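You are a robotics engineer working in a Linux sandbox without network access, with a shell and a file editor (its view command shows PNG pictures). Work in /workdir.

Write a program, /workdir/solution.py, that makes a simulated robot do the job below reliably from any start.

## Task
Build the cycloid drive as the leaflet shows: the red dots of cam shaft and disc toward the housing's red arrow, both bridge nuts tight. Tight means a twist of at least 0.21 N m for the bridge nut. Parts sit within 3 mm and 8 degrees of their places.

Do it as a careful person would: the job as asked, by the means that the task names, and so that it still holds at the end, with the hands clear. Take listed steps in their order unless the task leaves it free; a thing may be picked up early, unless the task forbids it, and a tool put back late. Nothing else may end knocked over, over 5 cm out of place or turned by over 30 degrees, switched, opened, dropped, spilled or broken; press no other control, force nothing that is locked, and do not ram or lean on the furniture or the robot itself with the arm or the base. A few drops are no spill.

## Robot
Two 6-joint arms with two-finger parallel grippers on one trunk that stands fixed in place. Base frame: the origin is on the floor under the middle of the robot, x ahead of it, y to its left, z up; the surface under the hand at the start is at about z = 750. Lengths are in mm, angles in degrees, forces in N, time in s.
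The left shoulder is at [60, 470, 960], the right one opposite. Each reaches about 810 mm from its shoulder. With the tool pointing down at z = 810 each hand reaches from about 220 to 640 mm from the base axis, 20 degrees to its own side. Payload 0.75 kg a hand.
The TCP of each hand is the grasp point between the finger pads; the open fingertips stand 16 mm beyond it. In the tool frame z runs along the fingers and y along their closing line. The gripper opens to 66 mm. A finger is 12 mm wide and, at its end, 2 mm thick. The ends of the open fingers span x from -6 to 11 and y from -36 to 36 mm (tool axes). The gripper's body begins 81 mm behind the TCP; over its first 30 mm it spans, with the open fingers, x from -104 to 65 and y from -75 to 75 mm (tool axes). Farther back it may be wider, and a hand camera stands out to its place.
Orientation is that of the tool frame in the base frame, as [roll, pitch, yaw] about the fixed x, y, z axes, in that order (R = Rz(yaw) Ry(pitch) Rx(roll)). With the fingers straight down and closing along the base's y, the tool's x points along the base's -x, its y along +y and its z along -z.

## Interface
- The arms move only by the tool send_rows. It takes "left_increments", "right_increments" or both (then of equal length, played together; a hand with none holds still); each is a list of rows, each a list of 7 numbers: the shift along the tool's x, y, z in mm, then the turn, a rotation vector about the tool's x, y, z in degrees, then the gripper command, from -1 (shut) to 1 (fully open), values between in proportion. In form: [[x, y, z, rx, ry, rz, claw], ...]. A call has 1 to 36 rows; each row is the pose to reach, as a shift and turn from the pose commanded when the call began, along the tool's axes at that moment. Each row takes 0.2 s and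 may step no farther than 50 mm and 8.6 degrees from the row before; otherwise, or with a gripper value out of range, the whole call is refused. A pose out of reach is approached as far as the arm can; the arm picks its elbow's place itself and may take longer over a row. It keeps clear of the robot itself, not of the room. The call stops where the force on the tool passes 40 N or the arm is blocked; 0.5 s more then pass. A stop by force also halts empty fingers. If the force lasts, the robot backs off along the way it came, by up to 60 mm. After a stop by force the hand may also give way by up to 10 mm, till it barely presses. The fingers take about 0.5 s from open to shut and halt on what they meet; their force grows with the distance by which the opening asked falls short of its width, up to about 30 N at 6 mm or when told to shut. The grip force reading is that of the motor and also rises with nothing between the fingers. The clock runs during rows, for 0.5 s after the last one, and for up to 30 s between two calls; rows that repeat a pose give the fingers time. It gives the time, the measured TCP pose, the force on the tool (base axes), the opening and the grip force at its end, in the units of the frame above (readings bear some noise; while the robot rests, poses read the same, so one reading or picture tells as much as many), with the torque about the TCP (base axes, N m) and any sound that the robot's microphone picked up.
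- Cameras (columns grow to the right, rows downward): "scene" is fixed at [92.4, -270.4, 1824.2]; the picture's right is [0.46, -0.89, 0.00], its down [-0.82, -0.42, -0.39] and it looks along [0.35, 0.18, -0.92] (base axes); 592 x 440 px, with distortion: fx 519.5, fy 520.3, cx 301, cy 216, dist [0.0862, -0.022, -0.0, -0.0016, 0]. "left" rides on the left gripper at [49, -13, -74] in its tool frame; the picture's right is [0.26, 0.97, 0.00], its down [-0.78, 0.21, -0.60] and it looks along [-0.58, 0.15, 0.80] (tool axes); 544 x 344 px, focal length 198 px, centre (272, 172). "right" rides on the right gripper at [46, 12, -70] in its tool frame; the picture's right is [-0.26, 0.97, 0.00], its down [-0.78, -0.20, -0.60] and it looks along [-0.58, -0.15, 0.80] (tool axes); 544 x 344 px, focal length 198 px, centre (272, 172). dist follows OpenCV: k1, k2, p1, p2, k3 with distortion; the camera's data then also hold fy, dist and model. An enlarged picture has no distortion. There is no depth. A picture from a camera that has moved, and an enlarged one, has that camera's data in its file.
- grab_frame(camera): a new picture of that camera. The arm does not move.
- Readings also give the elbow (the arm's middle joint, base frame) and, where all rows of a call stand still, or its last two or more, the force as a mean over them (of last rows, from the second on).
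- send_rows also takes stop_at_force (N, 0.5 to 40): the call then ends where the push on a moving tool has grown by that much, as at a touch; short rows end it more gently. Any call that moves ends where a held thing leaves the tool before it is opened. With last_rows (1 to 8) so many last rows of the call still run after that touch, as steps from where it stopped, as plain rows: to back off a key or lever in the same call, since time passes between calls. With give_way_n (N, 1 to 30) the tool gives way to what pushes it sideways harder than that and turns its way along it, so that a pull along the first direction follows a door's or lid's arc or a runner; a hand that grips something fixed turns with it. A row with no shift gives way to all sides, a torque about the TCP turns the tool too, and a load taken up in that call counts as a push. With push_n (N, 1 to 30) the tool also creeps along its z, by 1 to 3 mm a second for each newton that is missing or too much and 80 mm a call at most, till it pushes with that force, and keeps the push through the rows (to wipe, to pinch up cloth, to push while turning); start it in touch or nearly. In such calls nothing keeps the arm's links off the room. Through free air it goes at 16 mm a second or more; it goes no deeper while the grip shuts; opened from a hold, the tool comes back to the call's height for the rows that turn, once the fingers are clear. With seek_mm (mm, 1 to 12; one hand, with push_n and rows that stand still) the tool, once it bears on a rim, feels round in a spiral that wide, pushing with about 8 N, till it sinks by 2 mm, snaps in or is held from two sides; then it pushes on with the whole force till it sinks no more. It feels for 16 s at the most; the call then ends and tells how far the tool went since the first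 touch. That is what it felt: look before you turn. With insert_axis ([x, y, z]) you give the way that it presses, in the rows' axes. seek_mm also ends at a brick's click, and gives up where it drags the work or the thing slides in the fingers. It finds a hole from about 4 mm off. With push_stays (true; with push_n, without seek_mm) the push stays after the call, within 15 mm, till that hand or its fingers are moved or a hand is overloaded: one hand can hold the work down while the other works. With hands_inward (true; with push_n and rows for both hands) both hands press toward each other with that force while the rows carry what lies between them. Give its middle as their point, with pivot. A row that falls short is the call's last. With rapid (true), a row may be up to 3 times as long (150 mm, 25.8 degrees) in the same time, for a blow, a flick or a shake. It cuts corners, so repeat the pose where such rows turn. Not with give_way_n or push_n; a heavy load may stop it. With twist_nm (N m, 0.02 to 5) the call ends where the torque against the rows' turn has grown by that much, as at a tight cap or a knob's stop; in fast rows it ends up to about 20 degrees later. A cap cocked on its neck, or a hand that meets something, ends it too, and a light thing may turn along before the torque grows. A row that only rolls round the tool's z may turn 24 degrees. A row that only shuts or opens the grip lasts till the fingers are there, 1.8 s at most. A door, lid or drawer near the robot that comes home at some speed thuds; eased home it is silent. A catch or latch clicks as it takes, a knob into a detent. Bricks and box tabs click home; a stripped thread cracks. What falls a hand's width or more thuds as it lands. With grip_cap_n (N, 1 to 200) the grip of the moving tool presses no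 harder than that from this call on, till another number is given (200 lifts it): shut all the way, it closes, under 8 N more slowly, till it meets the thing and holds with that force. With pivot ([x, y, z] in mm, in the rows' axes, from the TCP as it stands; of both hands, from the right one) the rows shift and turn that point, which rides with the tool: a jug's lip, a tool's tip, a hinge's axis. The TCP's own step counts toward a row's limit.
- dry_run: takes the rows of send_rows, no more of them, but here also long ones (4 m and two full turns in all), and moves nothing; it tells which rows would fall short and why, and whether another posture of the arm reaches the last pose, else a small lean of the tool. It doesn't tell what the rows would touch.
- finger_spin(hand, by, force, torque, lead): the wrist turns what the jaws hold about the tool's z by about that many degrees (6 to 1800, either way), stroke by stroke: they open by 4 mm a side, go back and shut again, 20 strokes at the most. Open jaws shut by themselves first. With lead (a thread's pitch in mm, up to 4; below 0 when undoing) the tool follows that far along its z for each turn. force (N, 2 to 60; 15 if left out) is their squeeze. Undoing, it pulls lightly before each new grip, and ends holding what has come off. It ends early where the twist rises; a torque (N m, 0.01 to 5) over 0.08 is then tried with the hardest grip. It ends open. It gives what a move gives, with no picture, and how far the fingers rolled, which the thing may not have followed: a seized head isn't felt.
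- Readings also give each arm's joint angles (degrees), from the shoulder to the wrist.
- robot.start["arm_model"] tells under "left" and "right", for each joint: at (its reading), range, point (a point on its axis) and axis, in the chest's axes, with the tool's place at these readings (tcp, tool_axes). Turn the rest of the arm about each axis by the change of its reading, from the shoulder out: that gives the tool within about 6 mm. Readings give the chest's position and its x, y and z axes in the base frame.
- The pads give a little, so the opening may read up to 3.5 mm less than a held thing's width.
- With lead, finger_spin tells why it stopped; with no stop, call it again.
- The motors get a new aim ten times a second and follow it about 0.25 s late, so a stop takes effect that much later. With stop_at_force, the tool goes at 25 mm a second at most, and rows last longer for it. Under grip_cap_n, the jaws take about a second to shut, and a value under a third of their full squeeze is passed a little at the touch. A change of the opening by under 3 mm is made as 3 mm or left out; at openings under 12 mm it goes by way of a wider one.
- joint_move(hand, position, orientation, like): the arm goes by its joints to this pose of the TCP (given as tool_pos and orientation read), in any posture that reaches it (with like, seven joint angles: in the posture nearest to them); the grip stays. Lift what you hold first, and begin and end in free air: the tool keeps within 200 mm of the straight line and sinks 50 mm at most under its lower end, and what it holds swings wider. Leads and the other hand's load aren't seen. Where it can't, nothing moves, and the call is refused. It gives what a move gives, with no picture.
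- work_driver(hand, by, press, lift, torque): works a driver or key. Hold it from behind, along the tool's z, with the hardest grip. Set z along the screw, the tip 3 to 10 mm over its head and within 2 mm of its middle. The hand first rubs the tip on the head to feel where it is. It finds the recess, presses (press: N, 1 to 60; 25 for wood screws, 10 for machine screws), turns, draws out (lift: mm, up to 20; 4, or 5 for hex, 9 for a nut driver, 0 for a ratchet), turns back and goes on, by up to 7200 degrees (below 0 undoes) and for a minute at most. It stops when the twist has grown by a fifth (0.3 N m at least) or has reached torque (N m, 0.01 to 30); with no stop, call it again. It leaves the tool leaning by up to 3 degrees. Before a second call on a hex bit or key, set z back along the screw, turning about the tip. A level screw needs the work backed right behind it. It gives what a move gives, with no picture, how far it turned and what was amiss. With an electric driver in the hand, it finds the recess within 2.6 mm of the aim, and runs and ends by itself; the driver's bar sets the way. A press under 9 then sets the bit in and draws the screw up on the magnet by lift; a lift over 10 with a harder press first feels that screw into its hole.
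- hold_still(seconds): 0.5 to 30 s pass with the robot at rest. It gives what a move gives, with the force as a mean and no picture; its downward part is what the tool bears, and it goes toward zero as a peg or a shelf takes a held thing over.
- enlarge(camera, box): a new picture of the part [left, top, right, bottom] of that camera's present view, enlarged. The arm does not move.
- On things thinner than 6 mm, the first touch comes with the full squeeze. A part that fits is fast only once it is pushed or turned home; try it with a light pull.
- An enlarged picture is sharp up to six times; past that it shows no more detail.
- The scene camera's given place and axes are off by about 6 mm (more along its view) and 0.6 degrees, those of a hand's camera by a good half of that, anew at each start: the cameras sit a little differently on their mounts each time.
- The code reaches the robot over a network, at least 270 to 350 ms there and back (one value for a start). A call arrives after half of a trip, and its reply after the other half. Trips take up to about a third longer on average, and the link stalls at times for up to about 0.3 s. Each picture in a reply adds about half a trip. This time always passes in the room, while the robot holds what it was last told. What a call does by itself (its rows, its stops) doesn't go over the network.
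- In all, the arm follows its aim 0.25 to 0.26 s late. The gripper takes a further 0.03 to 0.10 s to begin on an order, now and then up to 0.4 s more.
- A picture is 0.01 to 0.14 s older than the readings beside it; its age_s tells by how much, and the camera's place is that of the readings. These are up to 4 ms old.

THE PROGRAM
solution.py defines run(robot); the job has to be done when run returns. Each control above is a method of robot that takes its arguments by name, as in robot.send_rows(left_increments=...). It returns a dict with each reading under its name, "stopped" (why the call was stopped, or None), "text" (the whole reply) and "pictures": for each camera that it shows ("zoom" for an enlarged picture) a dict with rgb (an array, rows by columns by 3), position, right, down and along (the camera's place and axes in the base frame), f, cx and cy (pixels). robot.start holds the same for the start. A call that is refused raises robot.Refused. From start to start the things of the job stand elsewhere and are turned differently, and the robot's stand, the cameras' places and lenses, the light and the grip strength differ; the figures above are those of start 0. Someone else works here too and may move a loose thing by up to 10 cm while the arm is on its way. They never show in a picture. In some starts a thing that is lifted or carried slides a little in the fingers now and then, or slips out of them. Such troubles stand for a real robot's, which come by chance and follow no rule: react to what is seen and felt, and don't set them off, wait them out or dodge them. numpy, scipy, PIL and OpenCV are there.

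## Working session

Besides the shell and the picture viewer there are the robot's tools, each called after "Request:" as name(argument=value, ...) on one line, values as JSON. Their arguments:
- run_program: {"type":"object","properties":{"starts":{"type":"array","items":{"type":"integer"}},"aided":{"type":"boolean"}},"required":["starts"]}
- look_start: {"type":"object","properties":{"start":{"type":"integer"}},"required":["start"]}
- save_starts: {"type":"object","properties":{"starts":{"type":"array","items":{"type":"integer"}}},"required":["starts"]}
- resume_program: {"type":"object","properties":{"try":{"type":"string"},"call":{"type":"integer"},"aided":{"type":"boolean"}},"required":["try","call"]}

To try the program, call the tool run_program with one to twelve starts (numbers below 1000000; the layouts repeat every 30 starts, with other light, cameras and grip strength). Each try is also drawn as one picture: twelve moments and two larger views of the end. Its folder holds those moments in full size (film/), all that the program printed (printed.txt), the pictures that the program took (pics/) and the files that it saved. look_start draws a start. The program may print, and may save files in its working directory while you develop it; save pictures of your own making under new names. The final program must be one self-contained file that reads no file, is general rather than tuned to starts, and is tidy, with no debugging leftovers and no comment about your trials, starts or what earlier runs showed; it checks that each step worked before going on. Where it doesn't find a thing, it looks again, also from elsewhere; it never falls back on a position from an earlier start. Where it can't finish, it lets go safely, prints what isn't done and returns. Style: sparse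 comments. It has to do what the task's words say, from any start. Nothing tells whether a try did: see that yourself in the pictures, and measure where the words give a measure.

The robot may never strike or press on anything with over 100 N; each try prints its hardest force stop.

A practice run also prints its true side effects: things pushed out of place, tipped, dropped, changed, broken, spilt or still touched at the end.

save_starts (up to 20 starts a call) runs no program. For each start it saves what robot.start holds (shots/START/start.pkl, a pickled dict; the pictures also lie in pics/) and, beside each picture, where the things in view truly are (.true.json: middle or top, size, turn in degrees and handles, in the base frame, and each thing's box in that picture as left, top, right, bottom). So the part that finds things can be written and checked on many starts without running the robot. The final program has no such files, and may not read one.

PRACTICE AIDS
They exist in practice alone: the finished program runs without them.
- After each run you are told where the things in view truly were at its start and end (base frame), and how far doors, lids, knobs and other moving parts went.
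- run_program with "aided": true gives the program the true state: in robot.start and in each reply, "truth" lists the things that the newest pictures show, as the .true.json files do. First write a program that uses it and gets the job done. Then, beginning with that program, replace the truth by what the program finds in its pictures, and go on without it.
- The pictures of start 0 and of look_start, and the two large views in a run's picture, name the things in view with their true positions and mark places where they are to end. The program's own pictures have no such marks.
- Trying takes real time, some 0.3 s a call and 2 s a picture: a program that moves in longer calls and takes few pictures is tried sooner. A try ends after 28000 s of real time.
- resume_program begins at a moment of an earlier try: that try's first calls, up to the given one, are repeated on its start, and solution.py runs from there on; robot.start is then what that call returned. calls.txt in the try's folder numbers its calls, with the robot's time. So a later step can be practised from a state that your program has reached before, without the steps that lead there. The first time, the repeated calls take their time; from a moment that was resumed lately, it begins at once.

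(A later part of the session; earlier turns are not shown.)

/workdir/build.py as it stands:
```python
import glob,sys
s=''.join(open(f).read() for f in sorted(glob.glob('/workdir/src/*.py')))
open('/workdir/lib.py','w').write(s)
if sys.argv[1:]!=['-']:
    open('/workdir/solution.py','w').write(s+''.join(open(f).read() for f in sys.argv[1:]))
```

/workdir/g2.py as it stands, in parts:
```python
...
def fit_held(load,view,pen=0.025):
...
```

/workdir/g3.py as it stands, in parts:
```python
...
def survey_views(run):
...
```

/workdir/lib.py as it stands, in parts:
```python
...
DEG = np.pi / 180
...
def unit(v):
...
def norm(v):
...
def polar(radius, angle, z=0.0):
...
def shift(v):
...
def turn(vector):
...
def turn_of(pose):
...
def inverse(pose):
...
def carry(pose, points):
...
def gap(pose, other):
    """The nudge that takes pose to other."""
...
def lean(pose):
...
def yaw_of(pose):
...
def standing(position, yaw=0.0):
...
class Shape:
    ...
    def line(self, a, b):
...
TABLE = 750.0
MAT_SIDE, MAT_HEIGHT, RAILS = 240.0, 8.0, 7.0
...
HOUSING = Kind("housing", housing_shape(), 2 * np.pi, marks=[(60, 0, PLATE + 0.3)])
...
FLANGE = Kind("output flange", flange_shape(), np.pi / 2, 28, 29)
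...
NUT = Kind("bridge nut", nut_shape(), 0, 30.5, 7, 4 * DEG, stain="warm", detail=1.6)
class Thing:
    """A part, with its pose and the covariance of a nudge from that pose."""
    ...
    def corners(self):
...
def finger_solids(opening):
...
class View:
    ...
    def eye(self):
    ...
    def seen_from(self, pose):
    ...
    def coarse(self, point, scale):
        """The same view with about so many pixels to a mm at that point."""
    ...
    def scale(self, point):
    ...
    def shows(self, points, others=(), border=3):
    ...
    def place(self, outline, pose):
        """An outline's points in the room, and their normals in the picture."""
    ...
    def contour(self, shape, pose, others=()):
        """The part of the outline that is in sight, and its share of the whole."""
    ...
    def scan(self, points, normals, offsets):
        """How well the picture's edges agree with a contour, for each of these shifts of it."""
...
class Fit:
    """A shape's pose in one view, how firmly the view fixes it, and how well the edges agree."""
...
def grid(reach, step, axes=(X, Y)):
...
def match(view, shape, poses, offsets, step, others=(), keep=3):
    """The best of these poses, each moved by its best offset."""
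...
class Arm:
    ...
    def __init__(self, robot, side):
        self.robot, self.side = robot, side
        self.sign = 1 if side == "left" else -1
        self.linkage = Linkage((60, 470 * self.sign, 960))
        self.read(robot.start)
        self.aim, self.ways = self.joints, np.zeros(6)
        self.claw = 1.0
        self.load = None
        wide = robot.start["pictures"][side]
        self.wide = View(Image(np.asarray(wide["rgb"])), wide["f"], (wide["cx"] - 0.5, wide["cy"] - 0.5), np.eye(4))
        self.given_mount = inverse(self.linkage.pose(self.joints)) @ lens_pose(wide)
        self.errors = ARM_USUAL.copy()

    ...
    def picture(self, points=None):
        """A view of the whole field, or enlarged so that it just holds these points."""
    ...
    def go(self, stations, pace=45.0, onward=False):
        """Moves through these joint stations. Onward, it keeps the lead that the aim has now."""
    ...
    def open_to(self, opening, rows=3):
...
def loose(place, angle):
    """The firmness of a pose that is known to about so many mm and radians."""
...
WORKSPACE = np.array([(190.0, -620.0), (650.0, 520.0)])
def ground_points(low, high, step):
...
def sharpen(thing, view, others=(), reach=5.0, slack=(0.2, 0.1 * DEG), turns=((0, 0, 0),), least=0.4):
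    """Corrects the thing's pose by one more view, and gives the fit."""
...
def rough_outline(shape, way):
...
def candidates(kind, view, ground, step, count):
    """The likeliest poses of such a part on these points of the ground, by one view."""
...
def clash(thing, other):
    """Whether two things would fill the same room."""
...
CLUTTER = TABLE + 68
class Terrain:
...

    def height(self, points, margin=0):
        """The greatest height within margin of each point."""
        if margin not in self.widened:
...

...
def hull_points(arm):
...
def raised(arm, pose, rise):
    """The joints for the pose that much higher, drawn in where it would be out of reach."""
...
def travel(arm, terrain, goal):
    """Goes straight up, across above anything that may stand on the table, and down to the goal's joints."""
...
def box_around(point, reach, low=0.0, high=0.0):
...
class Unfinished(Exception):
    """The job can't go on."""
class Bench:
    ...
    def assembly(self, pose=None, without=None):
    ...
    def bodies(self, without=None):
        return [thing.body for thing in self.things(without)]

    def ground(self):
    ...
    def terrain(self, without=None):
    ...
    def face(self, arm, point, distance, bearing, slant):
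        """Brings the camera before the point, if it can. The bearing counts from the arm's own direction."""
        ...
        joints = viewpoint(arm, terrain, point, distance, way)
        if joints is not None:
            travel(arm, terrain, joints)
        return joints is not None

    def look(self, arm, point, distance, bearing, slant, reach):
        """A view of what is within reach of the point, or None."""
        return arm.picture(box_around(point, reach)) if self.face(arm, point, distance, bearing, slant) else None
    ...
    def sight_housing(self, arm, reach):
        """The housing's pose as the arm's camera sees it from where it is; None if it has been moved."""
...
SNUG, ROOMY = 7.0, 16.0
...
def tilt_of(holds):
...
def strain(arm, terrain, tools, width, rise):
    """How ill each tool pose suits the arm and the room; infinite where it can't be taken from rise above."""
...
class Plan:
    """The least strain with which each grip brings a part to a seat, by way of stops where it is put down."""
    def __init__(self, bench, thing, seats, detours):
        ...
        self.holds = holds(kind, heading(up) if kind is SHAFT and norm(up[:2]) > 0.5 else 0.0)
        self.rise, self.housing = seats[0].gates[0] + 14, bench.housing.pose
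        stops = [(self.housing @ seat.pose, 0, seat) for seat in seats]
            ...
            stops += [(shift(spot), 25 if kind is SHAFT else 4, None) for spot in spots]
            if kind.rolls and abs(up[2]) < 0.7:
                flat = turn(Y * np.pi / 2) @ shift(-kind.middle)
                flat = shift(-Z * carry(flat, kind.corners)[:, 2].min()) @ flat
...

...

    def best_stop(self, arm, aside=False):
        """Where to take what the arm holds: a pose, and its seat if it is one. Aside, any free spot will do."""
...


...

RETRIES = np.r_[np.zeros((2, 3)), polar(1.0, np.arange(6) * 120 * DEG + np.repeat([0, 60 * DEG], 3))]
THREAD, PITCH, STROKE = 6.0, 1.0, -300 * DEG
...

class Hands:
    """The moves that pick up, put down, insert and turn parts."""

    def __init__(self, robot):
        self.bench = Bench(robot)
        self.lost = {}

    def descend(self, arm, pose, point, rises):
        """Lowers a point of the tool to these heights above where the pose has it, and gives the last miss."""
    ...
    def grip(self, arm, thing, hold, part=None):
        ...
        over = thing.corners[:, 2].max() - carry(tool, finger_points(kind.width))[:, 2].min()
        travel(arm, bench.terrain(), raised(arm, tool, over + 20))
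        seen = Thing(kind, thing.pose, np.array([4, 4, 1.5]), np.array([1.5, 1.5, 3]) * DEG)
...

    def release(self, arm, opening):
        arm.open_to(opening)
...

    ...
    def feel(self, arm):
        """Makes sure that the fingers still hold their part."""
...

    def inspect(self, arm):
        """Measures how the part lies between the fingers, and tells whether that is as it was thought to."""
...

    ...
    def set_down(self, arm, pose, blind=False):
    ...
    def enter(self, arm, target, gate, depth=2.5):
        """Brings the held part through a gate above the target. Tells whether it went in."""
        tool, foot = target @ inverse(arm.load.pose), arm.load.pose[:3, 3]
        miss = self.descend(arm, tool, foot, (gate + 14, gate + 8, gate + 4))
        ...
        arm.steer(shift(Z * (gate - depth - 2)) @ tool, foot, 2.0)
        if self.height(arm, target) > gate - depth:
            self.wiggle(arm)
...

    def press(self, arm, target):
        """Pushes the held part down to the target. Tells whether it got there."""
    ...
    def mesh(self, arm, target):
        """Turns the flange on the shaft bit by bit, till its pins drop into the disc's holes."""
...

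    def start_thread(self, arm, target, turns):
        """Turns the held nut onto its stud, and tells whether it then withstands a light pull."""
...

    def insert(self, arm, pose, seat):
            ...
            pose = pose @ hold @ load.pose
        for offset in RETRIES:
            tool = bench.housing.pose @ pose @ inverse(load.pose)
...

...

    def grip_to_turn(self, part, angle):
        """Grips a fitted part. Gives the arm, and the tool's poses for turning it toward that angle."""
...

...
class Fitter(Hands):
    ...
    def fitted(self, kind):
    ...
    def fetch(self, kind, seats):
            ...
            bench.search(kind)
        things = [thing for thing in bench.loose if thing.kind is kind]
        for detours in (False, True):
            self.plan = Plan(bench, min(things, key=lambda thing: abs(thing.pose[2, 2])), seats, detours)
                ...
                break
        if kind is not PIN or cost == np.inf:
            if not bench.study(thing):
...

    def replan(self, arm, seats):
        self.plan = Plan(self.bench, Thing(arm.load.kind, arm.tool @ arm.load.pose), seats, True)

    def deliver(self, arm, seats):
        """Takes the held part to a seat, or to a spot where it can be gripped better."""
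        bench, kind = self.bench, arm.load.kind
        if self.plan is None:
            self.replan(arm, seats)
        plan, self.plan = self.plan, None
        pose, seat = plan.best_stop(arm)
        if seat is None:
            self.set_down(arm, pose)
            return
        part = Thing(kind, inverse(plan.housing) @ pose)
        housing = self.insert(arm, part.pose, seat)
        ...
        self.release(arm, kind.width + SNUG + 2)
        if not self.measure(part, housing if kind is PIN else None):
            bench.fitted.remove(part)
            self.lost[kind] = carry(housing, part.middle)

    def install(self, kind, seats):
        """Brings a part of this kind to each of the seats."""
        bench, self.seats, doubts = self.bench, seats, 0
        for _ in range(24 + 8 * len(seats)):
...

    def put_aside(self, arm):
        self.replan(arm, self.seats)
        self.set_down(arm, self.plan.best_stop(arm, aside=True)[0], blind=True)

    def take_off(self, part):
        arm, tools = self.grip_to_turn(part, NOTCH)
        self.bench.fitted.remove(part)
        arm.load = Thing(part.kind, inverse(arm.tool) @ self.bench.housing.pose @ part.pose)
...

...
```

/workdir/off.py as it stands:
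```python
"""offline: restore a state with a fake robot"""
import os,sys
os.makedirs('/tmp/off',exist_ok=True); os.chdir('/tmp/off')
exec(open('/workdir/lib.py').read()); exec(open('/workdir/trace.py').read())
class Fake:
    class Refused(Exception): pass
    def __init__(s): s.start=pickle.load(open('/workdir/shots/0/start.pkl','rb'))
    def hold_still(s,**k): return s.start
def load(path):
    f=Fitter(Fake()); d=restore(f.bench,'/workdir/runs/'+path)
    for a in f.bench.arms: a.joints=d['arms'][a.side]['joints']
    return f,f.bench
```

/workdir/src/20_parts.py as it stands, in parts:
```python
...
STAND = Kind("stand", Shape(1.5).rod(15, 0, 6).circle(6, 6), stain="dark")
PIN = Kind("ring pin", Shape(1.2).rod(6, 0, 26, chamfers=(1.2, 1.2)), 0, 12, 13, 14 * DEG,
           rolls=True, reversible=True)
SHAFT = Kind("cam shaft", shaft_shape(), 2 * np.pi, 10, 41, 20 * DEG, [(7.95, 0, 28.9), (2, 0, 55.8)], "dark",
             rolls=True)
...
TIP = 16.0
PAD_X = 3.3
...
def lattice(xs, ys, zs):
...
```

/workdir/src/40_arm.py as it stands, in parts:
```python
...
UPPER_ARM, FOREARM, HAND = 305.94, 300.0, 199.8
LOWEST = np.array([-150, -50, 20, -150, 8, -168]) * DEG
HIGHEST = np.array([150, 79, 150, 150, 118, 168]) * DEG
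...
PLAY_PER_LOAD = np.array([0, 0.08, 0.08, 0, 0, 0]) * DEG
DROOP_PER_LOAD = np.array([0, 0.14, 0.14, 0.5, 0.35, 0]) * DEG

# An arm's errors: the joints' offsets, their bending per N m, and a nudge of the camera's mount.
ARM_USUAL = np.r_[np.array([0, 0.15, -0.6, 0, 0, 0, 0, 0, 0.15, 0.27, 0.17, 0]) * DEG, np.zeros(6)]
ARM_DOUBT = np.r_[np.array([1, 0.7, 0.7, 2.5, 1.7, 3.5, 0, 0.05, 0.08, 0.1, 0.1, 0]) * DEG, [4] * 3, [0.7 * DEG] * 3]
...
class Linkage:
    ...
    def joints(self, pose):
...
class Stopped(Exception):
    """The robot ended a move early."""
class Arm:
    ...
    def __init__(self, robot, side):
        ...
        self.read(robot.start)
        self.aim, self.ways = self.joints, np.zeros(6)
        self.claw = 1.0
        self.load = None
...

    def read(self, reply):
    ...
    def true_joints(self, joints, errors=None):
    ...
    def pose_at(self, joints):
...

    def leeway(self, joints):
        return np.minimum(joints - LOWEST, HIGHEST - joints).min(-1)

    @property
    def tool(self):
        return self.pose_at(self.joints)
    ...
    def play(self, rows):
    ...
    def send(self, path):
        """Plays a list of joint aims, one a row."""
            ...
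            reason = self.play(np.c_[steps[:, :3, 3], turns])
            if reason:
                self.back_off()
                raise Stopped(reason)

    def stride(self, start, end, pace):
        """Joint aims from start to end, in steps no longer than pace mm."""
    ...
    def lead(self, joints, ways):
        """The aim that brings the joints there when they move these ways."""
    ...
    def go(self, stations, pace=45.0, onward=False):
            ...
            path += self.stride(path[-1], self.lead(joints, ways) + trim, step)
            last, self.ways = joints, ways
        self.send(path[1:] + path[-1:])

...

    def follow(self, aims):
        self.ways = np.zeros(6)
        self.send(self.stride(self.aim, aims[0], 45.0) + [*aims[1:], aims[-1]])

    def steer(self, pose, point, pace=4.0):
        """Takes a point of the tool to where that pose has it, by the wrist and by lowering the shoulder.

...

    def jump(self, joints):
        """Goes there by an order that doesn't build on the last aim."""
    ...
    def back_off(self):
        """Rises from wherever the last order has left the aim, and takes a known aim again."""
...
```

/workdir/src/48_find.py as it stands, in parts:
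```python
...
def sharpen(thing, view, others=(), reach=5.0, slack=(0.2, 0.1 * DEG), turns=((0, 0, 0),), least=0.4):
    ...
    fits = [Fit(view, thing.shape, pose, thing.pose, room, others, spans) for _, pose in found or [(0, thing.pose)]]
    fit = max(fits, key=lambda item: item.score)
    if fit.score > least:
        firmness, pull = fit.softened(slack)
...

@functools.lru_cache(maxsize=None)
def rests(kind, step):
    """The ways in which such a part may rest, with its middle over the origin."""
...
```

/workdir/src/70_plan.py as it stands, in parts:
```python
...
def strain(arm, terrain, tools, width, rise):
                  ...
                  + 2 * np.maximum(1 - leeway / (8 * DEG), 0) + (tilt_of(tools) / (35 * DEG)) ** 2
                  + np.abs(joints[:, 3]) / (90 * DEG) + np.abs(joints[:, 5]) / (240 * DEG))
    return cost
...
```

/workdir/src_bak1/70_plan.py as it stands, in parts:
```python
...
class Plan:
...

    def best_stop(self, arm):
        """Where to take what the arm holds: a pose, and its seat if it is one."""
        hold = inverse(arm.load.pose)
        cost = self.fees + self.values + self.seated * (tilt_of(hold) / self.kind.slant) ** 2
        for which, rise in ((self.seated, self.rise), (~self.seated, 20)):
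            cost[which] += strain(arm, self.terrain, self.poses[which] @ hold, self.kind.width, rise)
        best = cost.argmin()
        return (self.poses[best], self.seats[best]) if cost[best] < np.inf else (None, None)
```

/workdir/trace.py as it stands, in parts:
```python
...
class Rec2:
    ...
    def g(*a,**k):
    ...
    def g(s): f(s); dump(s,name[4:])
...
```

View /workdir/v/m.png

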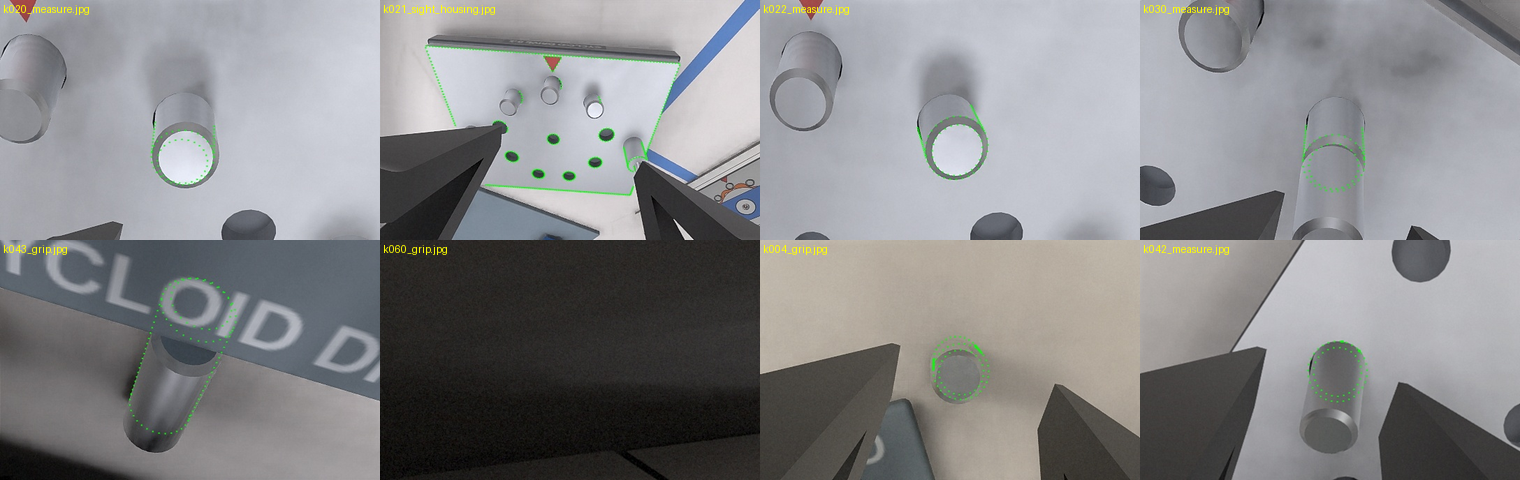

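```bash
cd /workdir && rm -rf src_bak2 && cp -r src src_bak2 && python3 - <<'E'
import re
def sub(path,old,new,count=1):
    s=open(path).read(); assert s.count(old)>=1,(path,old); assert count==0 or s.count(old)==count,(path,old,s.count(old)); open(path,'w').write(s.replace(old,new))
A='src/40_arm.py'
sub(A,'''        self.aim, self.ways = self.joints, np.zeros(6)
''','''        self.aim, self.ways, self.trim = self.joints, np.zeros(6), None
''')
sub(A,'''            if reason:
                self.back_off()
                raise Stopped(reason)
''','''            if reason or "out of reach" in self.reply["text"] or np.abs(self.aim - self.joints).max() > 9 * DEG:
                self.back_off()
                raise Stopped(reason or "a pose was out of reach")
''')
sub(A,'''            last, self.ways = joints, ways
        self.send''','''            last, self.ways, self.trim = joints, ways, None
        self.send''')
s=open(A).read()
i=s.index('    def steer('); j=s.index('    def jump(')
s=s[:i]+'''    def correction(self, pose, point):
        """The step of the shoulder and the wrist that takes a point of the tool to where that pose has it.

        These follow small steps well; the other joints, and a shoulder that turns back, do not.
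        """
        step, used, weights = np.zeros(6), [1, 3, 4, 5], np.array([1, 1, 1, 5, 5, 60])
        for _ in range(3):
            now = self.pose_at(self.joints + step)
            miss = np.r_[carry(pose, point) - carry(now, point), turn_of(pose @ inverse(now))]
            slopes = self.linkage.slopes(self.true_joints(self.joints + step), carry(now, point))[:, used]
            step[used] += np.linalg.lstsq(slopes * weights[:, None], miss * weights, rcond=None)[0]
        return np.maximum(step, np.where(SHOULDER, 0, -np.inf))

    def jog(self, step, pace=4.0):
        """Moves on by a small step. Joints that are to stay get an aim in the middle of their play."""
        trim = self.aim - self.lead(self.joints, self.ways)
        if self.trim is not None:
            trim[3:] = (self.trim + (trim - self.trim) * (self.ways != 0) / 2)[3:]
        self.ways, self.trim = np.clip(step / SMALL_STEP, -1, 1), trim
        start = self.lead(self.joints, self.ways) + trim
        self.send(self.stride(self.aim, start, 45.0) + self.stride(start, start + step, pace) + [start + step])

    def steer(self, pose, point):
        self.jog(self.correction(pose, point))
        return carry(pose, point) - carry(self.tool, point)

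    def line_up(self, pose, point):
        """Sets the wrist so that lowering the shoulder alone takes the point to where that pose has it."""
        goal = carry(pose, point)
        for _ in range(6):
            step, height = self.correction(pose, point), carry(self.tool, point)[2] - goal[2]
            if height < 8 and norm((carry(self.pose_at(self.joints + step * SHOULDER), point) - goal)[:2]) < 0.5:
                return
            step[1] *= 1 - 6 / height if height > 8 else 0
            self.jog(step)

    def sink(self, depth):
        self.jog(SHOULDER * depth / norm((self.tool[:3, 3] - self.linkage.shoulder)[:2]), 2.0)

'''+s[j:]
open(A,'w').write(s)
sub(A,'''DROOP_PER_LOAD = np.array([0, 0.14, 0.14, 0.5, 0.35, 0]) * DEG
''','''DROOP_PER_LOAD = np.array([0, 0.14, 0.14, 0.5, 0.35, 0]) * DEG
SMALL_STEP = np.array([0.05, 0.05, 0.05, 0.2, 0.2, 0.2]) * DEG
SHOULDER = np.eye(6)[1]
''')
sub(A,'''    def follow(self, aims):
        self.ways = np.zeros(6)
''','''    def follow(self, aims):
        self.ways, self.trim = np.zeros(6), None
''')
sub(A,'''        self.ways = np.zeros(6)
        aim = self.lead''','''        self.ways, self.trim = np.zeros(6), None
        aim = self.lead''')
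sub(A,'''    def leeway(self, joints):
        return np.minimum(joints - LOWEST, HIGHEST - joints).min(-1)
''','''    def leeway(self, joints):
        """How far the joints are from their limits, or, as a like angle, the hand from the arm's own foot."""
        reach = np.linalg.norm((self.linkage.pose(joints)[..., :3, 3] - self.linkage.shoulder)[..., :2], axis=-1)
        return np.minimum(np.minimum(joints - LOWEST, HIGHEST - joints).min(-1), (reach - 175) / UPPER_ARM)
''')

sub('src/20_parts.py','0, 12, 13, 14 * DEG,','0, 12, 15, 24 * DEG,')

F='src/48_find.py'
sub(F,'''    fit = max(fits, key=lambda item: item.score)
    if fit.score > least:''','''    if found and thing.kind in (PIN, SHAFT) and view.scale(middle) > 4:
        starts = [shift(unit(middle - view.eye) * depth) @ found[0][1] for depth in range(-4, 5, 2)]
        found = match(view, thing.shape, starts, grid(2.4, 0.4, view.pose[:3, :2].T), 0.45, others, keep=2)
        fits += [Fit(view, thing.shape, pose, thing.pose, room, others, (0.7, 0.5, 0.3)) for _, pose in found]
    fit = max(fits, key=lambda item: item.score)
    if fit.score > least:''')
sub(F,'''@functools.lru_cache(maxsize=None)
def rests''','''def fit_held(load, view, others=()):
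    """The fit of a part between the fingers, where it may have slid, and swung about their closing line."""
    kind, pad = load.kind, np.array([PAD_X, 0, TIP - 4])
    view = view.coarse(load.middle, kind.detail)
    small, found = view.coarse(load.middle, 4.0), []
    offsets = lattice(np.arange(-16, 17) / 2, (-0.4, 0, 0.4), np.arange(-24, 29) / 2)
    for pitch in np.sinh(np.arange(-14, 15) / 4) * 3 * DEG:
        pose = shift(pad) @ turn(Y * pitch) @ shift(-pad) @ load.pose
        points, normals, _ = small.contour(kind.shape, pose, others)
        if len(points) >= 12:
            thin = slice(None, None, len(points) // 120 + 1)
            oddness = np.log1p(((offsets / [1, 0.4, 0.8]) ** 2).sum(1) + (pitch / (1.5 * DEG)) ** 2)
            scores = small.scan(points[thin], normals[thin], offsets) - 0.025 * oddness
            found.append((scores.max(), shift(offsets[scores.argmax()]) @ pose))
    firmness = loose(np.array([0.4, 0.3, 0.3]), np.array([1, 1, 2]) * DEG)
    spans = (np.clip(kind.span / 36, 0.8, 1.6), 0.8, 0.5, 0.3)
    fits = [(score, Fit(view, kind.shape, pose, pose, firmness, others, spans))
            for score, pose in sorted(found, key=lambda item: -item[0])[:3]]
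    return max(fits, key=lambda item: item[0] + item[1].score, default=(0, None))[1]


@functools.lru_cache(maxsize=None)
def rests''')

P='src/70_plan.py'
sub(P,'''                  + np.abs(joints[:, 3]) / (90 * DEG) + np.abs(joints[:, 5]) / (240 * DEG))''',
'''                  + (36 * DEG / joints[:, 2]) ** 3 + np.abs(joints[:, 3]) / (90 * DEG)
                  + np.abs(joints[:, 5]) / (240 * DEG))''')
E
grep -n "steer\|\.inspect\|best_stop" src/80_job.py; sed -n 66,80p runs/024_start10/trace.txt | cut -c1-150
```

```text
24:        return [arm.steer(shift(Z * rise) @ pose, point) for rise in rises[1:]][-1]
41:            arm.steer(tool, pad)
94:        if not blind and not self.inspect(arm):
119:                miss = arm.steer(shift(Z * (gate + rise)) @ tool, foot)
120:        arm.steer(shift(Z * (gate - depth - 2)) @ tool, foot, 2.0)
130:            arm.steer(shift(Z * -3) @ tool, arm.load.pose[:3, 3])
166:            if not self.inspect(arm):
298:        pose, seat = plan.best_stop(arm)
336:        self.set_down(arm, self.plan.best_stop(arm, aside=True)[0], blind=True)
   411 #201   best_stop left seat [353. -59. 768.] 0
   415 #203   see inspect ring pin k18 sc 0.63 sh 0.42 d [-0.18  0.12  0.4  -0.04  0.38  0.01]
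   415 #203   inspect True [-2.17  0.47 20.2 ] [-0.2   0.01 -0.98]
   415 #204   see sight_housing housing k19 sc 0.87 sh 0.44 d [-0.42  0.55 -0.08  0.01  0.09 -0.01]
   420 #206   steer [-1.02 -2.3   2.58] F[-6. 11.  0.] op10.4
   422 #207   steer [ 0.24  1.13 -0.88] F[ 2. -2.  1.] op10.4
   423 #208   steer [-0.44 -1.   -0.71] F[-1.  1.  2.] op10.4
   424 #209   steer [-0.12  0.88  1.41] F[ 2. -3.  2.] op10.4
   426 #210   steer [ 1.08 -1.33  1.68] F[-4.  5.  1.] op10.4
   428 #211   steer [-0.66  0.27 -2.2 ] F[-2.  2.  3.] op10.4
   433 #212   wiggle F[-2.  2.  2.] op10.4
   433 #212   enter True 8 [ 0.46 -1.    2.21  0.18 -0.34]
   435 #213   press True [ 0.84 -1.61 -1.79  0.32 -0.01] F[ 3. -3.  2.] op10.4
   435 #213   insert True F[ 3. -3.  2.] op10.4
   439 #216   see measure ring pin k20 sc 0.47 sh 0.68 d [ 0.33  0.23 -4.57  2.28  1.36  0.2 ]
```

```bash
cd /workdir && cat > ed.py <<'E'
def sub(path,old,new,count=1):
    s=open(path).read(); assert s.count(old)>=1,(path,old); assert count==0 or s.count(old)==count,(path,old,s.count(old)); open(path,'w').write(s.replace(old,new))
def between(path,start,end,new):
    s=open(path).read(); i=s.index(start); j=s.index(end,i+1) if end else len(s); open(path,'w').write(s[:i]+new+s[j:])
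G,K,V,A,S,F,R,B,P,J,N=('/workdir/src/'+n+'.py' for n in '10_geometry 20_parts 30_view 40_arm 45_survey 48_find 50_room 60_bench 70_plan 80_job 90_run'.split())
E
python3 - <<'E'
exec(open('/workdir/ed.py').read())
sub(A,'''            if reason or "out of reach" in self.reply["text"] or np.abs(self.aim - self.joints).max() > 9 * DEG:
''','''            lag = gap(self.linkage.pose(self.joints), self.linkage.pose(self.aim))
            if reason or "out of reach" in self.reply["text"] or norm(lag[:3]) > 45 or norm(lag[3:]) > 9 * DEG:
''')
sub(A,'''        self.load = None
''','''        self.load, self.failures = None, []
''')
sub(B,'''        if joints is not None:
            travel(arm, terrain, joints)
        return joints is not None
''','''        if joints is not None:
            with contextlib.suppress(Stopped):
                travel(arm, terrain, joints)
                return True
        return False
''')
sub(B,'''        return [thing.body for thing in self.things(without)]
''','''        return [(mat.shape, shift(-1.5 * Z) @ mat.pose) for mat in self.mats] + [t.body for t in self.things(without)]
''')
sub(P,'''                  + np.abs(joints[:, 5]) / (240 * DEG))
''','''                  + np.abs(joints[:, 5]) / (240 * DEG))
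    for failure in arm.failures:
        cost[good] += 3 * ((np.linalg.norm(tools[:, :3, 3] - failure[:3, 3], axis=1) < 20)
                           & ((tools[:, :3, :3] * failure[:3, :3]).sum((1, 2)) > 1 + 2 * np.cos(25 * DEG)))
''')
sub(P,'''            if kind.rolls and abs(up[2]) < 0.7:
''','''            if kind.rolls and (abs(up[2]) < 0.7 or not seats):
''')
sub(P,'''self.rise, self.housing = seats[0].gates[0] + 14, bench.housing.pose''','''self.rise, self.housing = max([seat.gates[0] for seat in seats], default=0) + 14, bench.housing.pose''')
between(P,'    def best_stop',None,'''    def best_stop(self, arm):
        """Where to take what the arm holds: the cost, a pose, and its seat if it is one."""
        hold = inverse(arm.load.pose)
        cost = self.fees + self.seated * (tilt_of(hold) / self.kind.slant) ** 2 + np.minimum(
            self.values, np.where(self.seated, np.inf, 100))
        for which, rise in ((self.seated, self.rise), (~self.seated, 20)):
            cost[which] += strain(arm, self.terrain, self.poses[which] @ hold, self.kind.width, rise)
        return cost.min(), self.poses[cost.argmin()], self.seats[cost.argmin()]
''')
sub(J,'RETRIES = np.r_[np.zeros((2, 3)), polar(1.0, np.arange(6) * 120 * DEG + np.repeat([0, 60 * DEG], 3))]','RETRIES = np.r_[np.zeros((2, 3)), polar(1.0, np.arange(3) * 120 * DEG)]')
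sub(J,'''        self.lost = {}
''','''        self.lost, self.origin = {}, None
''')
between(J,'''        travel(arm, bench.terrain(), raised(arm, tool, over + 20))''','    def release','''        arm.failures.append(tool)
        travel(arm, bench.terrain(), raised(arm, tool, over + 20))
        seen = Thing(kind, thing.pose, np.array([4, 4, 1.5]), np.array([1.5, 1.5, 3]) * DEG)
        fit = sharpen(seen, arm.picture(box_around(thing.middle, kind.span / 2 + 9)), bench.bodies(part), 9)
        if fit.score < 0.45 or norm(seen.middle - thing.middle) > 9:
            return None
        for _ in range(3):
            miss = self.descend(arm, seen.pose @ hold, pad, (max(over + 3, 14), 6, 1))
            if norm(miss) > 1.5:
                miss = arm.steer(seen.pose @ hold, pad)
            if norm(miss) < 2.5:
                break
        if norm(miss) < 4.5:
            arm.open_to(0)
        if not kind.width - 4.5 < arm.opening < kind.width + 2.5:
            self.release(arm, kind.width + (ROOMY if roomy else SNUG))
            return None
        arm.failures.pop()
        return seen.pose

''')
between(J,'    def inspect(','    def height','''    def inspect(self, arm, others=()):
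        """Measures how the part lies in the fingers. Tells whether that is as thought, or None if it isn't seen."""
        self.feel(arm)
        load, was = arm.load, arm.load.pose
        box = box_around(load.middle, min(load.kind.span / 2, 45) + 2, -12, 12)
        view = arm.picture(carry(arm.tool, box)).seen_from(arm.mount)
        view.screens = [(finger_solids(load.kind.width + 1), inverse(arm.mount))]
        fit = fit_held(load, view, [(shape, inverse(arm.tool) @ pose) for shape, pose in others])
        if fit and fit.score > 0.48:
            load.pose = fit.pose
            return norm(load.pose[:3, 3] - was[:3, 3]) < 4 and norm(load.pose[:3, 2] - was[:3, 2]) < 4 * DEG

    def held_as_thought(self, arm):
        verdict = self.inspect(arm)
        if verdict is None:
            raise Slipped
        return verdict

''')
sub(J,'if not blind and not self.inspect(arm):','if not blind and not self.held_as_thought(arm):')
between(J,'''        tool, foot = target @ inverse(arm.load.pose), arm.load.pose[:3, 3]''','''        if self.height(arm, target) > gate - depth:''','''        mouth = shift(Z * gate) @ target @ inverse(arm.load.pose)
        arm.go([raised(arm, mouth, 13)], 12)
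        arm.line_up(mouth, arm.load.pose[:3, 3])
        for _ in range(2):
            if self.height(arm, target) > gate - depth:
                arm.sink(min(self.height(arm, target) - gate + depth + 2, 3 if _ else 15))
''')
between(J,'''        for offset in RETRIES:''','    def grip_to_turn','''        arm.failures.append(bench.housing.pose @ pose @ inverse(load.pose))
        for offset in RETRIES:
            tool = bench.housing.pose @ pose @ inverse(load.pose)
            over = CLUTTER + 14 - carry(tool, hull_points(arm))[:, 2].min()
            travel(arm, bench.terrain(), raised(arm, tool, max(over, seat.gates[0] + 25)))
            if not self.held_as_thought(arm):
                arm.failures.pop()
                return None
            housing = bench.sight_housing(arm, 65 if kind.radius < 20 and kind is not NUT else 90)
            if housing is None:
                arm.failures.pop()
                return None
            target = housing @ shift(offset) @ pose
            if self.start_thread(arm, target, turns) if kind is NUT else self.seat(arm, target, seat, housing):
                arm.failures.pop()
                return housing

    def locate(self, part, housing=None):
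        """Where looks show a part that should be in its seat, in the housing's frame; None if they don't."""
        bench, kind, pose = self.bench, part.kind, None
        for bearing in (None, 0, 70, -70):
            arm = bench.busy
            if bearing is not None:
                bench.face(arm, carry(bench.housing.pose, part.middle), 170, bearing, 20)
            if bearing is not None or housing is None:
                housing = bench.sight_housing(arm, 75)
            if housing is None:
                continue
            seen = Thing(kind, housing @ part.pose, np.array([1, 1, 2.5]), np.array([2, 2, 10]) * DEG)
            others = [(HOUSING.shape, housing)] + [other.body for other in bench.assembly(housing, part)]
            spins = np.outer((0, 12, -12, 24, -24, 36, -36) if kind is SHAFT else (0,), Z * DEG)
            view = arm.picture(box_around(seen.middle, kind.span / 2 + 5))
            if sharpen(seen, view, others, 3, turns=spins).score > (0.58 if kind is PIN else 0.45):
                pose = inverse(housing) @ seen.pose
                if sits(part, pose):
                    part.pose = standing(part.pose[:3, 3], yaw_of(pose))
                    break
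        return pose

    def measure(self, part):
        """Corrects a fitted part's turn by a look at it, and tells whether it is in its seat."""
        return sits(part, self.locate(part))

''')
sub(J,'''    def start_thread(''','''    def seat(self, arm, target, seat, housing):
        """Takes the held part through its gates and down to the target. Tells whether it is seen to be there."""
        if not (all(self.enter(arm, target, gate) for gate in seat.gates)
                and (self.press(arm, target) or arm.load.kind is FLANGE and self.mesh(arm, target))):
            return False
        was = arm.load.pose
        verdict = self.inspect(arm, [(HOUSING.shape, housing)] + [part.body for part in self.bench.assembly(housing)])
        if verdict is not None and lean(arm.tool @ arm.load.pose) > 7 * DEG:
            return False
        return self.height(arm, target) < 3 or self.press(arm, target)

    def start_thread(''')
sub(J,'''        was = arm.load.pose
        verdict = self.inspect(arm, [(HOUSING.shape, housing)] + [part.body for part in self.bench.assembly(housing)])
        if verdict is not None and lean(arm.tool @ arm.load.pose) > 7 * DEG:
            return False
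        return self.height(arm, target) < 3 or self.press(arm, target)
''','''        self.inspect(arm, [(HOUSING.shape, housing)] + [part.body for part in self.bench.assembly(housing)])
        return lean(arm.tool @ arm.load.pose) < 7 * DEG and (self.height(arm, target) < 3 or self.press(arm, target))
''')
sub(J,'''class Hands:''','''def sits(part, pose):
    return pose is not None and norm(pose[:3, 3] - part.pose[:3, 3]) < 2.8 and lean(pose) < 6 * DEG


class Hands:''')
sub(J,'''        things = [thing for thing in bench.loose if thing.kind is kind]
''','''        things, ground = [thing for thing in bench.loose if thing.kind is kind], bench.ground()
        things = [thing for thing in things if ground.height(thing.middle) > TABLE + MAT_HEIGHT + 1] or things
''')
sub(J,'if kind is not PIN or cost == np.inf:','if kind is not PIN or cost == np.inf or abs(thing.pose[2, 2]) < 0.7:')
between(J,'    def replan','''        if seat is None:''','''    def replan(self, arm, seats):
        return Plan(self.bench, Thing(arm.load.kind, arm.tool @ arm.load.pose), seats, True)

    def deliver(self, arm, seats):
        """Takes the held part to a seat, or to a spot where it can be gripped better."""
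        bench, kind = self.bench, arm.load.kind
        plan, self.plan = self.plan, None
        if plan is None or plan.best_stop(arm)[0] > 9:
            plan = self.replan(arm, seats)
        cost, pose, seat = plan.best_stop(arm)
        if cost == np.inf:
            self.put_aside(arm)
            return
''')
sub(J,'''        if not self.measure(part, housing if kind is PIN else None):
            bench.fitted.remove(part)
            self.lost[kind] = carry(housing, part.middle)
''','''        pose = self.locate(part, housing if kind is PIN else None)
        if not sits(part, pose):
            bench.fitted.remove(part)
            if pose is None:
                self.lost[kind] = carry(housing, part.middle)
            else:
                bench.loose.append(Thing(kind, bench.housing.pose @ pose))
''')
sub(J,'bench, self.seats, doubts = self.bench, seats, 0','bench, doubts = self.bench, 0')
between(J,'    def put_aside','    def take_off','''    def put_aside(self, arm):
        cost, pose, _ = self.replan(arm, []).best_stop(arm)
        if cost == np.inf:
            raise Unfinished(f"the {arm.load.kind.name} can't be put down anywhere")
        self.set_down(arm, pose, blind=True)

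''')
sub(J,'''        for _ in range(2):
            if self.height(arm, target) > gate - depth:
                arm.sink(min(self.height(arm, target) - gate + depth + 2, 3 if _ else 15))
''','''        arm.sink(self.height(arm, target) - gate + depth + 2)
        if self.height(arm, target) > gate - depth:
            arm.sink(2.5)
''')
E
grep -n "f\"a {\|f\"no grip suits" src/*
```

```text
src/60_bench.py:219:        raise Unfinished(f"a {kind.name} was not found")
src/80_job.py:313:            raise Unfinished(f"no grip suits a {kind.name}")
src/80_job.py:366:        raise Unfinished(f"a {kind.name} could not be fitted")
```

```bash
cd /workdir && python3 build.py - && cat > g5.py <<'E'
exec(open('/workdir/g3.py').read().split("if __name__")[0])
import json
def truth_of(s):
    return json.load(open(glob.glob(f'/workdir/shots/{s}/pics/*scene*.true.json')[0]))
def prescore(kind,pose,views,step,others):
    out=[]; mid=carry(pose,kind.middle)
    for v in views:
        if v.shows(carry(pose,kind.corners[::9]),others).mean()>0.6:
            small=v.coarse(mid,1.8/step); way=tuple(np.rint(6*unit((v.eye-pose[:3,3])@pose[:3,:3])))
            out.append(small.scan(*small.place(rough_outline(kind.shape,way),pose),grid(2.5,0.83)).max())
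    return sorted(out)[::-1]
for s,kind in ((5,PIN),(2,PIN),(0,PIN),(10,PIN),(1,PIN),(1,SHAFT),(2,SHAFT)):
    b,views=survey_views(f'024_start{s}'); ground=b.ground(); step=float(np.clip(kind.span/28,1.8,3.5))
    T=truth_of(s); T=T if isinstance(T,list) else T['things']
    ps=[np.array(t['centre']) for t in T if kind.name in t['name'] and t['tilt']>80]
    points=ground_points(*WORKSPACE,step); points[:,2]=ground.height(points); points=points[points[:,2]<759]
    known=[t for t in b.things() if t.kind is not kind or abs(t.pose[2,2])>0.7]; others=[t.body for t in known]+[(m.shape,shift(-1.5*Z)@m.pose) for m in b.mats]
    t0=time.time(); G=[(sc,p,v) for v in views for sc,p in candidates(kind,v,points,step,40)]; t1=time.time()
    G=[g for g in G if not any(clash(Thing(kind,g[1]),o) for o in known)]; t2=time.time()
    Q=[(prescore(kind,p,views,step,others),sc,p,v) for sc,p,v in G]; t3=time.time()
    val=lambda q:np.mean((q+[0.25,0.25])[:max(2,len(q)-1)])
    Q.sort(key=lambda q:-val(q[0])); U_=[]
    for q in Q:
        m=carry(q[2],kind.middle)
        if sum(norm(m-carry(u[2],kind.middle))<8 for u in U_)<1: U_.append(q)
    print(s,kind.name,len(views),len(G),len(U_),'t',round(t1-t0),round(t2-t1),round(t3-t2),'top',np.round([val(q[0]) for q in U_[:40:4]],2))
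    for r,(q,sc,p,v) in enumerate(U_):
        m=carry(p,kind.middle); d=min([m-x for x in ps],key=norm)
        if norm(d)<12 or r<4: print('   ','TRUE' if norm(d)<12 else '    ',r,m.round(),d.round() if norm(d)<12 else '',round(lean(p)/DEG),round(sc,2),np.round(q,2))
E
python3 g5.py
```

```text
5 ring pin 50 1407 927 t 6 1 30 top [0.48 0.41 0.41 0.4  0.38 0.37 0.36 0.36 0.35 0.34]
         0 [341. 359. 764.]  90 0.28 [0.55 0.47 0.44 0.44 0.29]
    TRUE 1 [314. 264. 756.] [4. 1. 0.] 90 0.46 [0.54 0.51 0.49 0.49 0.41 0.38 0.37]
         2 [534. 435. 763.]  0 0.45 [ 0.68  0.18 -0.1 ]
         3 [519.  60. 763.]  0 0.51 [ 0.52  0.32 -0.08]
    TRUE 60 [302. 264. 763.] [-8.  1.  7.] 0 0.51 [ 0.55  0.47  0.31  0.22  0.02 -0.03]
    TRUE 214 [312. 255. 763.] [ 2. -8.  7.] 0 0.31 [ 0.39  0.35  0.29  0.19 -0.   -0.06]
2 ring pin 56 1606 928 t 8 1 47 top [0.46 0.4  0.38 0.36 0.36 0.35 0.34 0.33 0.33 0.32]
         0 [ 294. -406.  764.]  90 0.4 [0.5  0.46 0.43 0.43]
    TRUE 1 [273. 172. 756.] [ 4. -1.  0.] 90 0.42 [0.51 0.46 0.43 0.42 0.4  0.38]
         2 [ 294. -415.  764.]  90 0.57 [0.58 0.49 0.37 0.23 0.19]
         3 [ 638. -224.  763.]  0 0.39 [0.41 0.41 0.17]
    TRUE 558 [275. 168. 763.] [ 6. -5.  7.] 0 0.34 [ 0.35  0.2   0.18  0.1   0.08  0.06  0.03 -0.01]
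0 ring pin 46 1218 820 t 6 1 30 top [0.53 0.42 0.39 0.38 0.38 0.37 0.35 0.35 0.34 0.33]
    TRUE 0 [487. 287. 756.] [2. 0. 0.] 90 0.45 [0.54 0.54 0.51 0.46]
    TRUE 1 [320.  98. 756.] [ 3. -1.  0.] 90 0.4 [0.57 0.49 0.46 0.44 0.44 0.41 0.35]
         2 [ 345. -397.  764.]  90 0.53 [0.54 0.42 0.4  0.37]
         3 [336. 246. 764.]  90 0.58 [0.46 0.42 0.4  0.37]
10 ring pin 46 1341 924 t 8 1 36 top [0.61 0.43 0.4  0.38 0.37 0.35 0.34 0.34 0.33 0.33]
         0 [224. 289. 764.]  90 0.55 [0.63 0.58 0.26]
    TRUE 1 [204. 260. 756.] [-8.  3.  0.] 90 0.57 [0.64 0.56 0.41 0.29]
         2 [228. 228. 764.]  90 0.51 [0.6  0.55 0.43 0.39 0.37 0.14]
         3 [231. 221. 764.]  90 0.39 [0.58 0.43 0.41 0.39 0.39 0.35]
    TRUE 12 [208. 138. 756.] [-6.  3.  0.] 90 0.39 [0.53 0.48 0.33 0.3  0.25 0.23]
    TRUE 16 [210. 255. 763.] [-2. -2.  7.] 0 0.37 [0.53 0.45 0.11 0.01]
    TRUE 130 [208. 127. 756.] [-6. -8.  0.] 90 0.33 [0.35 0.26 0.21 0.2  0.16]
    TRUE 482 [222. 138. 763.] [8. 3. 7.] 0 0.4 [ 0.43  0.16  0.04 -0.   -0.04]
    TRUE 606 [217. 129. 756.] [ 3. -6.  0.] 90 0.27 [0.28 0.1  0.07 0.05 0.03]
1 ring pin 54 1543 955 t 5 0 34 top [0.48 0.41 0.39 0.38 0.37 0.35 0.35 0.34 0.34 0.33]
    TRUE 0 [339. 374. 756.] [ 4. -3.  0.] 90 0.61 [0.67 0.46 0.44 0.44 0.37 0.26]
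         1 [ 649. -199.  763.]  0 0.43 [0.44 0.43 0.23]
         2 [469.  32. 756.]  90 0.38 [0.46 0.42 0.39 0.23]
         3 [ 496. -454.  771.]  0 0.59 [0.59]
    TRUE 327 [341. 384. 763.] [6. 7. 7.] 0 0.47 [ 0.48  0.23  0.22  0.19  0.05  0.02 -0.01]
1 cam shaft 54 435 286 t 7 0 8 top [0.48 0.31 0.3  0.28 0.27 0.26 0.25 0.25 0.25 0.25]
    TRUE 0 [473.  73. 759.] [ 5. -6.  0.] 90 0.6 [0.63 0.44 0.42 0.42 0.25]
         1 [192. 414. 778.]  0 0.39 [0.39 0.29 0.14]
         2 [471.  47. 759.]  90 0.37 [0.39 0.35 0.26 0.05]
         3 [194. 346. 759.]  90 0.39 [0.4  0.23 0.09]
2 cam shaft 56 566 351 t 8 0 12 top [0.54 0.3  0.28 0.28 0.27 0.26 0.25 0.25 0.24 0.24]
    TRUE 0 [509. 304. 759.] [7. 3. 0.] 90 0.54 [0.62 0.57 0.56 0.56 0.53 0.5  0.42 0.36]
         1 [601.  97. 778.]  0 0.32 [0.36 0.31 0.29 0.28 0.18]
         2 [ 316. -398.  786.]  0 0.37 [ 0.35  0.27 -0.02]
         3 [282. 164. 759.]  90 0.26 [0.32 0.31 0.3  0.3  0.29 0.15]
```

```bash
cd /workdir && grep -H "  study" runs/024_*/trace.txt | sed 's/  */ /g; s/.trace.txt//; s/runs.024_//' | cut -d' ' -f1,4- | sed 's/ d \[.*//' | sort -k3,4 | awk '{print}' | cut -c1-100
```

```text
start11: study bridge nut k106 n2 sc 0.88 [376.1 225.67 766.5 ] lean 1.4
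start11: study bridge nut k113 n2 sc 0.89 [427.51 305.77 766.46] lean 0.7
start11: study bridge nut k117 n2 sc 0.89 [450.9 -21.21 757.73] lean 0.9
start4: study bridge nut k110 n2 sc 0.89 [458.35 370.37 759.82] lean 10.6
start4: study bridge nut k114 n2 sc 0.90 [ 310.91 -140.29 758.64] lean 1.0
start4: study bridge nut k99 n2 sc 0.88 [387.83 293.74 766.18] lean 0.9
start11: study bridge plate k99 n2 sc 0.94 [ 432.1 -417.71 771.4 ] lean 1.5
start4: study bridge plate k92 n2 sc 0.92 [ 512.6 -347.51 772.94] lean 1.8
start4: study bush k49 n2 sc 0.85 [565.97 108.33 762.77] lean 20.7
start4: study bush k53 n2 sc 0.81 [521.46 148.8 766.15] lean 0.4
start11: study bush k63 n2 sc 0.80 [462.52 123.9 764.74] lean 0.5
start3: study bush k82 n2 sc 0.81 [570.54 375.21 759.07] lean 21.2
start0: study cam shaft k0 n2 sc 0.67 [587.56 7.76 774.09] lean 0.8
start11: study cam shaft k54 n2 sc 0.70 [247.16 83.6 784.67] lean 0.5
start1: study cam shaft k0 n2 sc 0.41 [469.63 74.68 757.02] lean 89.4
start1: study cam shaft k42 n2 sc 0.57 [470.64 74.7 756.6 ] lean 88.0
start1: study cam shaft k44 n2 sc 0.55 [468.92 74.65 759.14] lean 89.7
start1: study cam shaft k47 n2 sc 0.53 [470.72 77.26 757.88] lean 85.4
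start1: study cam shaft k49 n2 sc 0.54 [470.81 77.18 757.31] lean 85.2
start1: study cam shaft k57 n2 sc 0.60 [308.5 -2.44 781. ] lean 88.5
start1: study cam shaft k59 n2 sc 0.61 [308.6 -2.49 780.62] lean 88.0
start2: study cam shaft k0 n2 sc 0.54 [511.86 303.44 754.1 ] lean 86.6
start3: study cam shaft k0 n2 sc 0.66 [334.22 125.66 782.61] lean 0.4
start3: study cam shaft k73 n2 sc 0.67 [333.99 125.85 784.43] lean 0.8
start4: study cam shaft k0 n2 sc 0.61 [419.21 127.66 783.78] lean 0.6
start4: study cam shaft k40 n2 sc 0.61 [419.26 127.6 783.67] lean 0.5
start11: study lobed disc k75 n2 sc 0.92 [ 334.43 -296.52 768.63] lean 0.3
start3: study lobed disc k91 n2 sc 0.14 [ 405.36 -201.21 766.18] lean 8.8
start3: study lobed disc k93 n2 sc 0.89 [ 454.61 -216.25 758.37] lean 0.0
start4: study lobed disc k62 n2 sc 0.91 [ 314.67 -274.15 766.96] lean 9.4
start11: study output flange k84 n2 sc 0.85 [ 315.01 -451.93 780.79] lean 0.3
start3: study output flange k105 n2 sc 0.11 [ 427.22 -436.45 779.25] lean 0.0
start4: study output flange k77 n2 sc 0.88 [ 401.82 -422.32 782.32] lean 0.2
start0: study ring pin k10 n2 sc 0.80 [341.7 220.98 771.43] lean 0.1
start0: study ring pin k12 n2 sc 0.67 [373.77 234.09 771.38] lean 0.1
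start0: study ring pin k14 n2 sc 0.38 [ 346.7 -392.3 760.32] lean 85.7
start0: study ring pin k16 n2 sc 0.36 [340.07 244.95 758.95] lean 94.9
start0: study ring pin k2 n2 sc 0.58 [553.85 239.2 771.74] lean 1.1
start0: study ring pin k4 n2 sc 0.66 [489.01 131.5 770.78] lean 0.6
start0: study ring pin k6 n2 sc 0.68 [488.73 285.82 756.08] lean 89.8
start0: study ring pin k8 n2 sc 0.44 [320.76 98.57 755.78] lean 92.5
start10: study ring pin k0 n2 sc 0.57 [207.31 257.99 756.53] lean 90.7
start10: study ring pin k2 n2 sc 0.34 [221.87 293.76 769.23] lean 81.7
start10: study ring pin k4 n2 sc 0.35 [225.59 268.31 762.83] lean 94.8
start10: study ring pin k44 n2 sc 0.46 [207.12 257.95 755.79] lean 91.2
start10: study ring pin k46 n2 sc 0.38 [226.87 234.08 754.14] lean 85.5
start10: study ring pin k48 n2 sc 0.41 [230.41 218.94 763.42] lean 97.6
start10: study ring pin k50 n2 sc 0.35 [225.82 264.13 763.55] lean 91.5
start10: study ring pin k52 n2 sc 0.60 [209.25 136.09 756.45] lean 90.1
start10: study ring pin k6 n2 sc 0.38 [229.01 241.24 763.82] lean 89.9
start11: study ring pin k0 n2 sc 0.34 [ 254.47 -318.72 768.27] lean 88.2
start11: study ring pin k2 n2 sc 0.37 [234.95 287.22 761.77] lean 89.0
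start11: study ring pin k4 n2 sc 0.37 [234. 233.62 765.09] lean 89.0
start11: study ring pin k42 n2 sc 0.34 [235.51 244.19 760.05] lean 84.9
start11: study ring pin k44 n2 sc 0.29 [ 560.03 -125.66 763.17] lean 7.0
start11: study ring pin k46 n2 sc 0.24 [235.22 274.5 771.27] lean 2.8
start2: study ring pin k2 n2 sc 0.36 [ 294.79 -402.45 763.43] lean 93.3
start2: study ring pin k4 n2 sc 0.38 [291.88 194.94 772.76] lean 91.4
start2: study ring pin k6 n2 sc 0.29 [471.92 -78.6 748.66] lean 94.1
start3: study ring pin k10 n2 sc 0.41 [331.16 322.34 770.85] lean 88.8
start3: study ring pin k2 n2 sc 0.76 [480.22 354.38 768.66] lean 1.0
start3: study ring pin k4 n2 sc 0.78 [366.65 383.26 753.91] lean 90.2
start3: study ring pin k52 n2 sc 0.42 [332.16 307.86 769.73] lean 82.8
start3: study ring pin k54 n2 sc 0.33 [ 358.92 -305.8 771.56] lean 96.9
start3: study ring pin k56 n2 sc 0.31 [ 236.58 -360.42 753.91] lean 94.2
start3: study ring pin k6 n2 sc 0.36 [ 357.01 -300.25 759.78] lean 90.1
start3: study ring pin k61 n2 sc 0.55 [349.9 58.64 756.93] lean 91.0
start3: study ring pin k8 n2 sc 0.34 [ 356.32 -237.85 767.39] lean 93.6
start4: study ring pin k2 n2 sc 0.77 [335.97 304.6 770.72] lean 0.1
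start5: study ring pin k0 n2 sc 0.80 [335.58 326.32 771.77] lean 0.3
start5: study ring pin k2 n2 sc 0.71 [346.72 381.39 772.38] lean 0.4
start5: study ring pin k4 n2 sc 0.36 [341.48 359.49 759.93] lean 91.3
start5: study ring pin k53 n2 sc 0.33 [ 331.14 -617.08 757.46] lean 81.3
start5: study ring pin k55 n2 sc 0.34 [230.87 31.44 758.66] lean 85.0
start5: study ring pin k57 n2 sc 0.37 [ 328.35 -621.71 768.78] lean 91.7
start5: study ring pin k59 n2 sc 0.26 [ 307.49 -619.54 762.33] lean 5.5
start5: study ring pin k6 n2 sc 0.32 [ 339.9 -267.09 768.27] lean 100.7
start5: study ring pin k61 n2 sc 0.38 [344.02 386.16 764.33] lean 87.0
start5: study ring pin k8 n2 sc 0.24 [ 305.72 -618.92 764.71] lean 7.4
start7: study ring pin k0 n2 sc 0.66 [474.27 207.01 771.77] lean 0.9
start7: study ring pin k10 n2 sc 0.25 [276.37 166.35 763.37] lean 4.1
start7: study ring pin k12 n2 sc 0.62 [302.94 193.51 771.03] lean 0.1
start7: study ring pin k2 n2 sc 0.74 [339.98 253.57 763.41] lean 0.3
start7: study ring pin k4 n2 sc 0.70 [302.77 228.35 771.37] lean 0.2
start7: study ring pin k6 n2 sc 0.60 [361.22 135.24 771.29] lean 0.4
start7: study ring pin k8 n2 sc 0.68 [287.89 155.98 771.27] lean 0.1
start9: study ring pin k0 n2 sc 0.76 [527.57 143.16 770.41] lean 0.2
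start9: study ring pin k2 n2 sc 0.81 [391.73 215.87 771.33] lean 0.2
```

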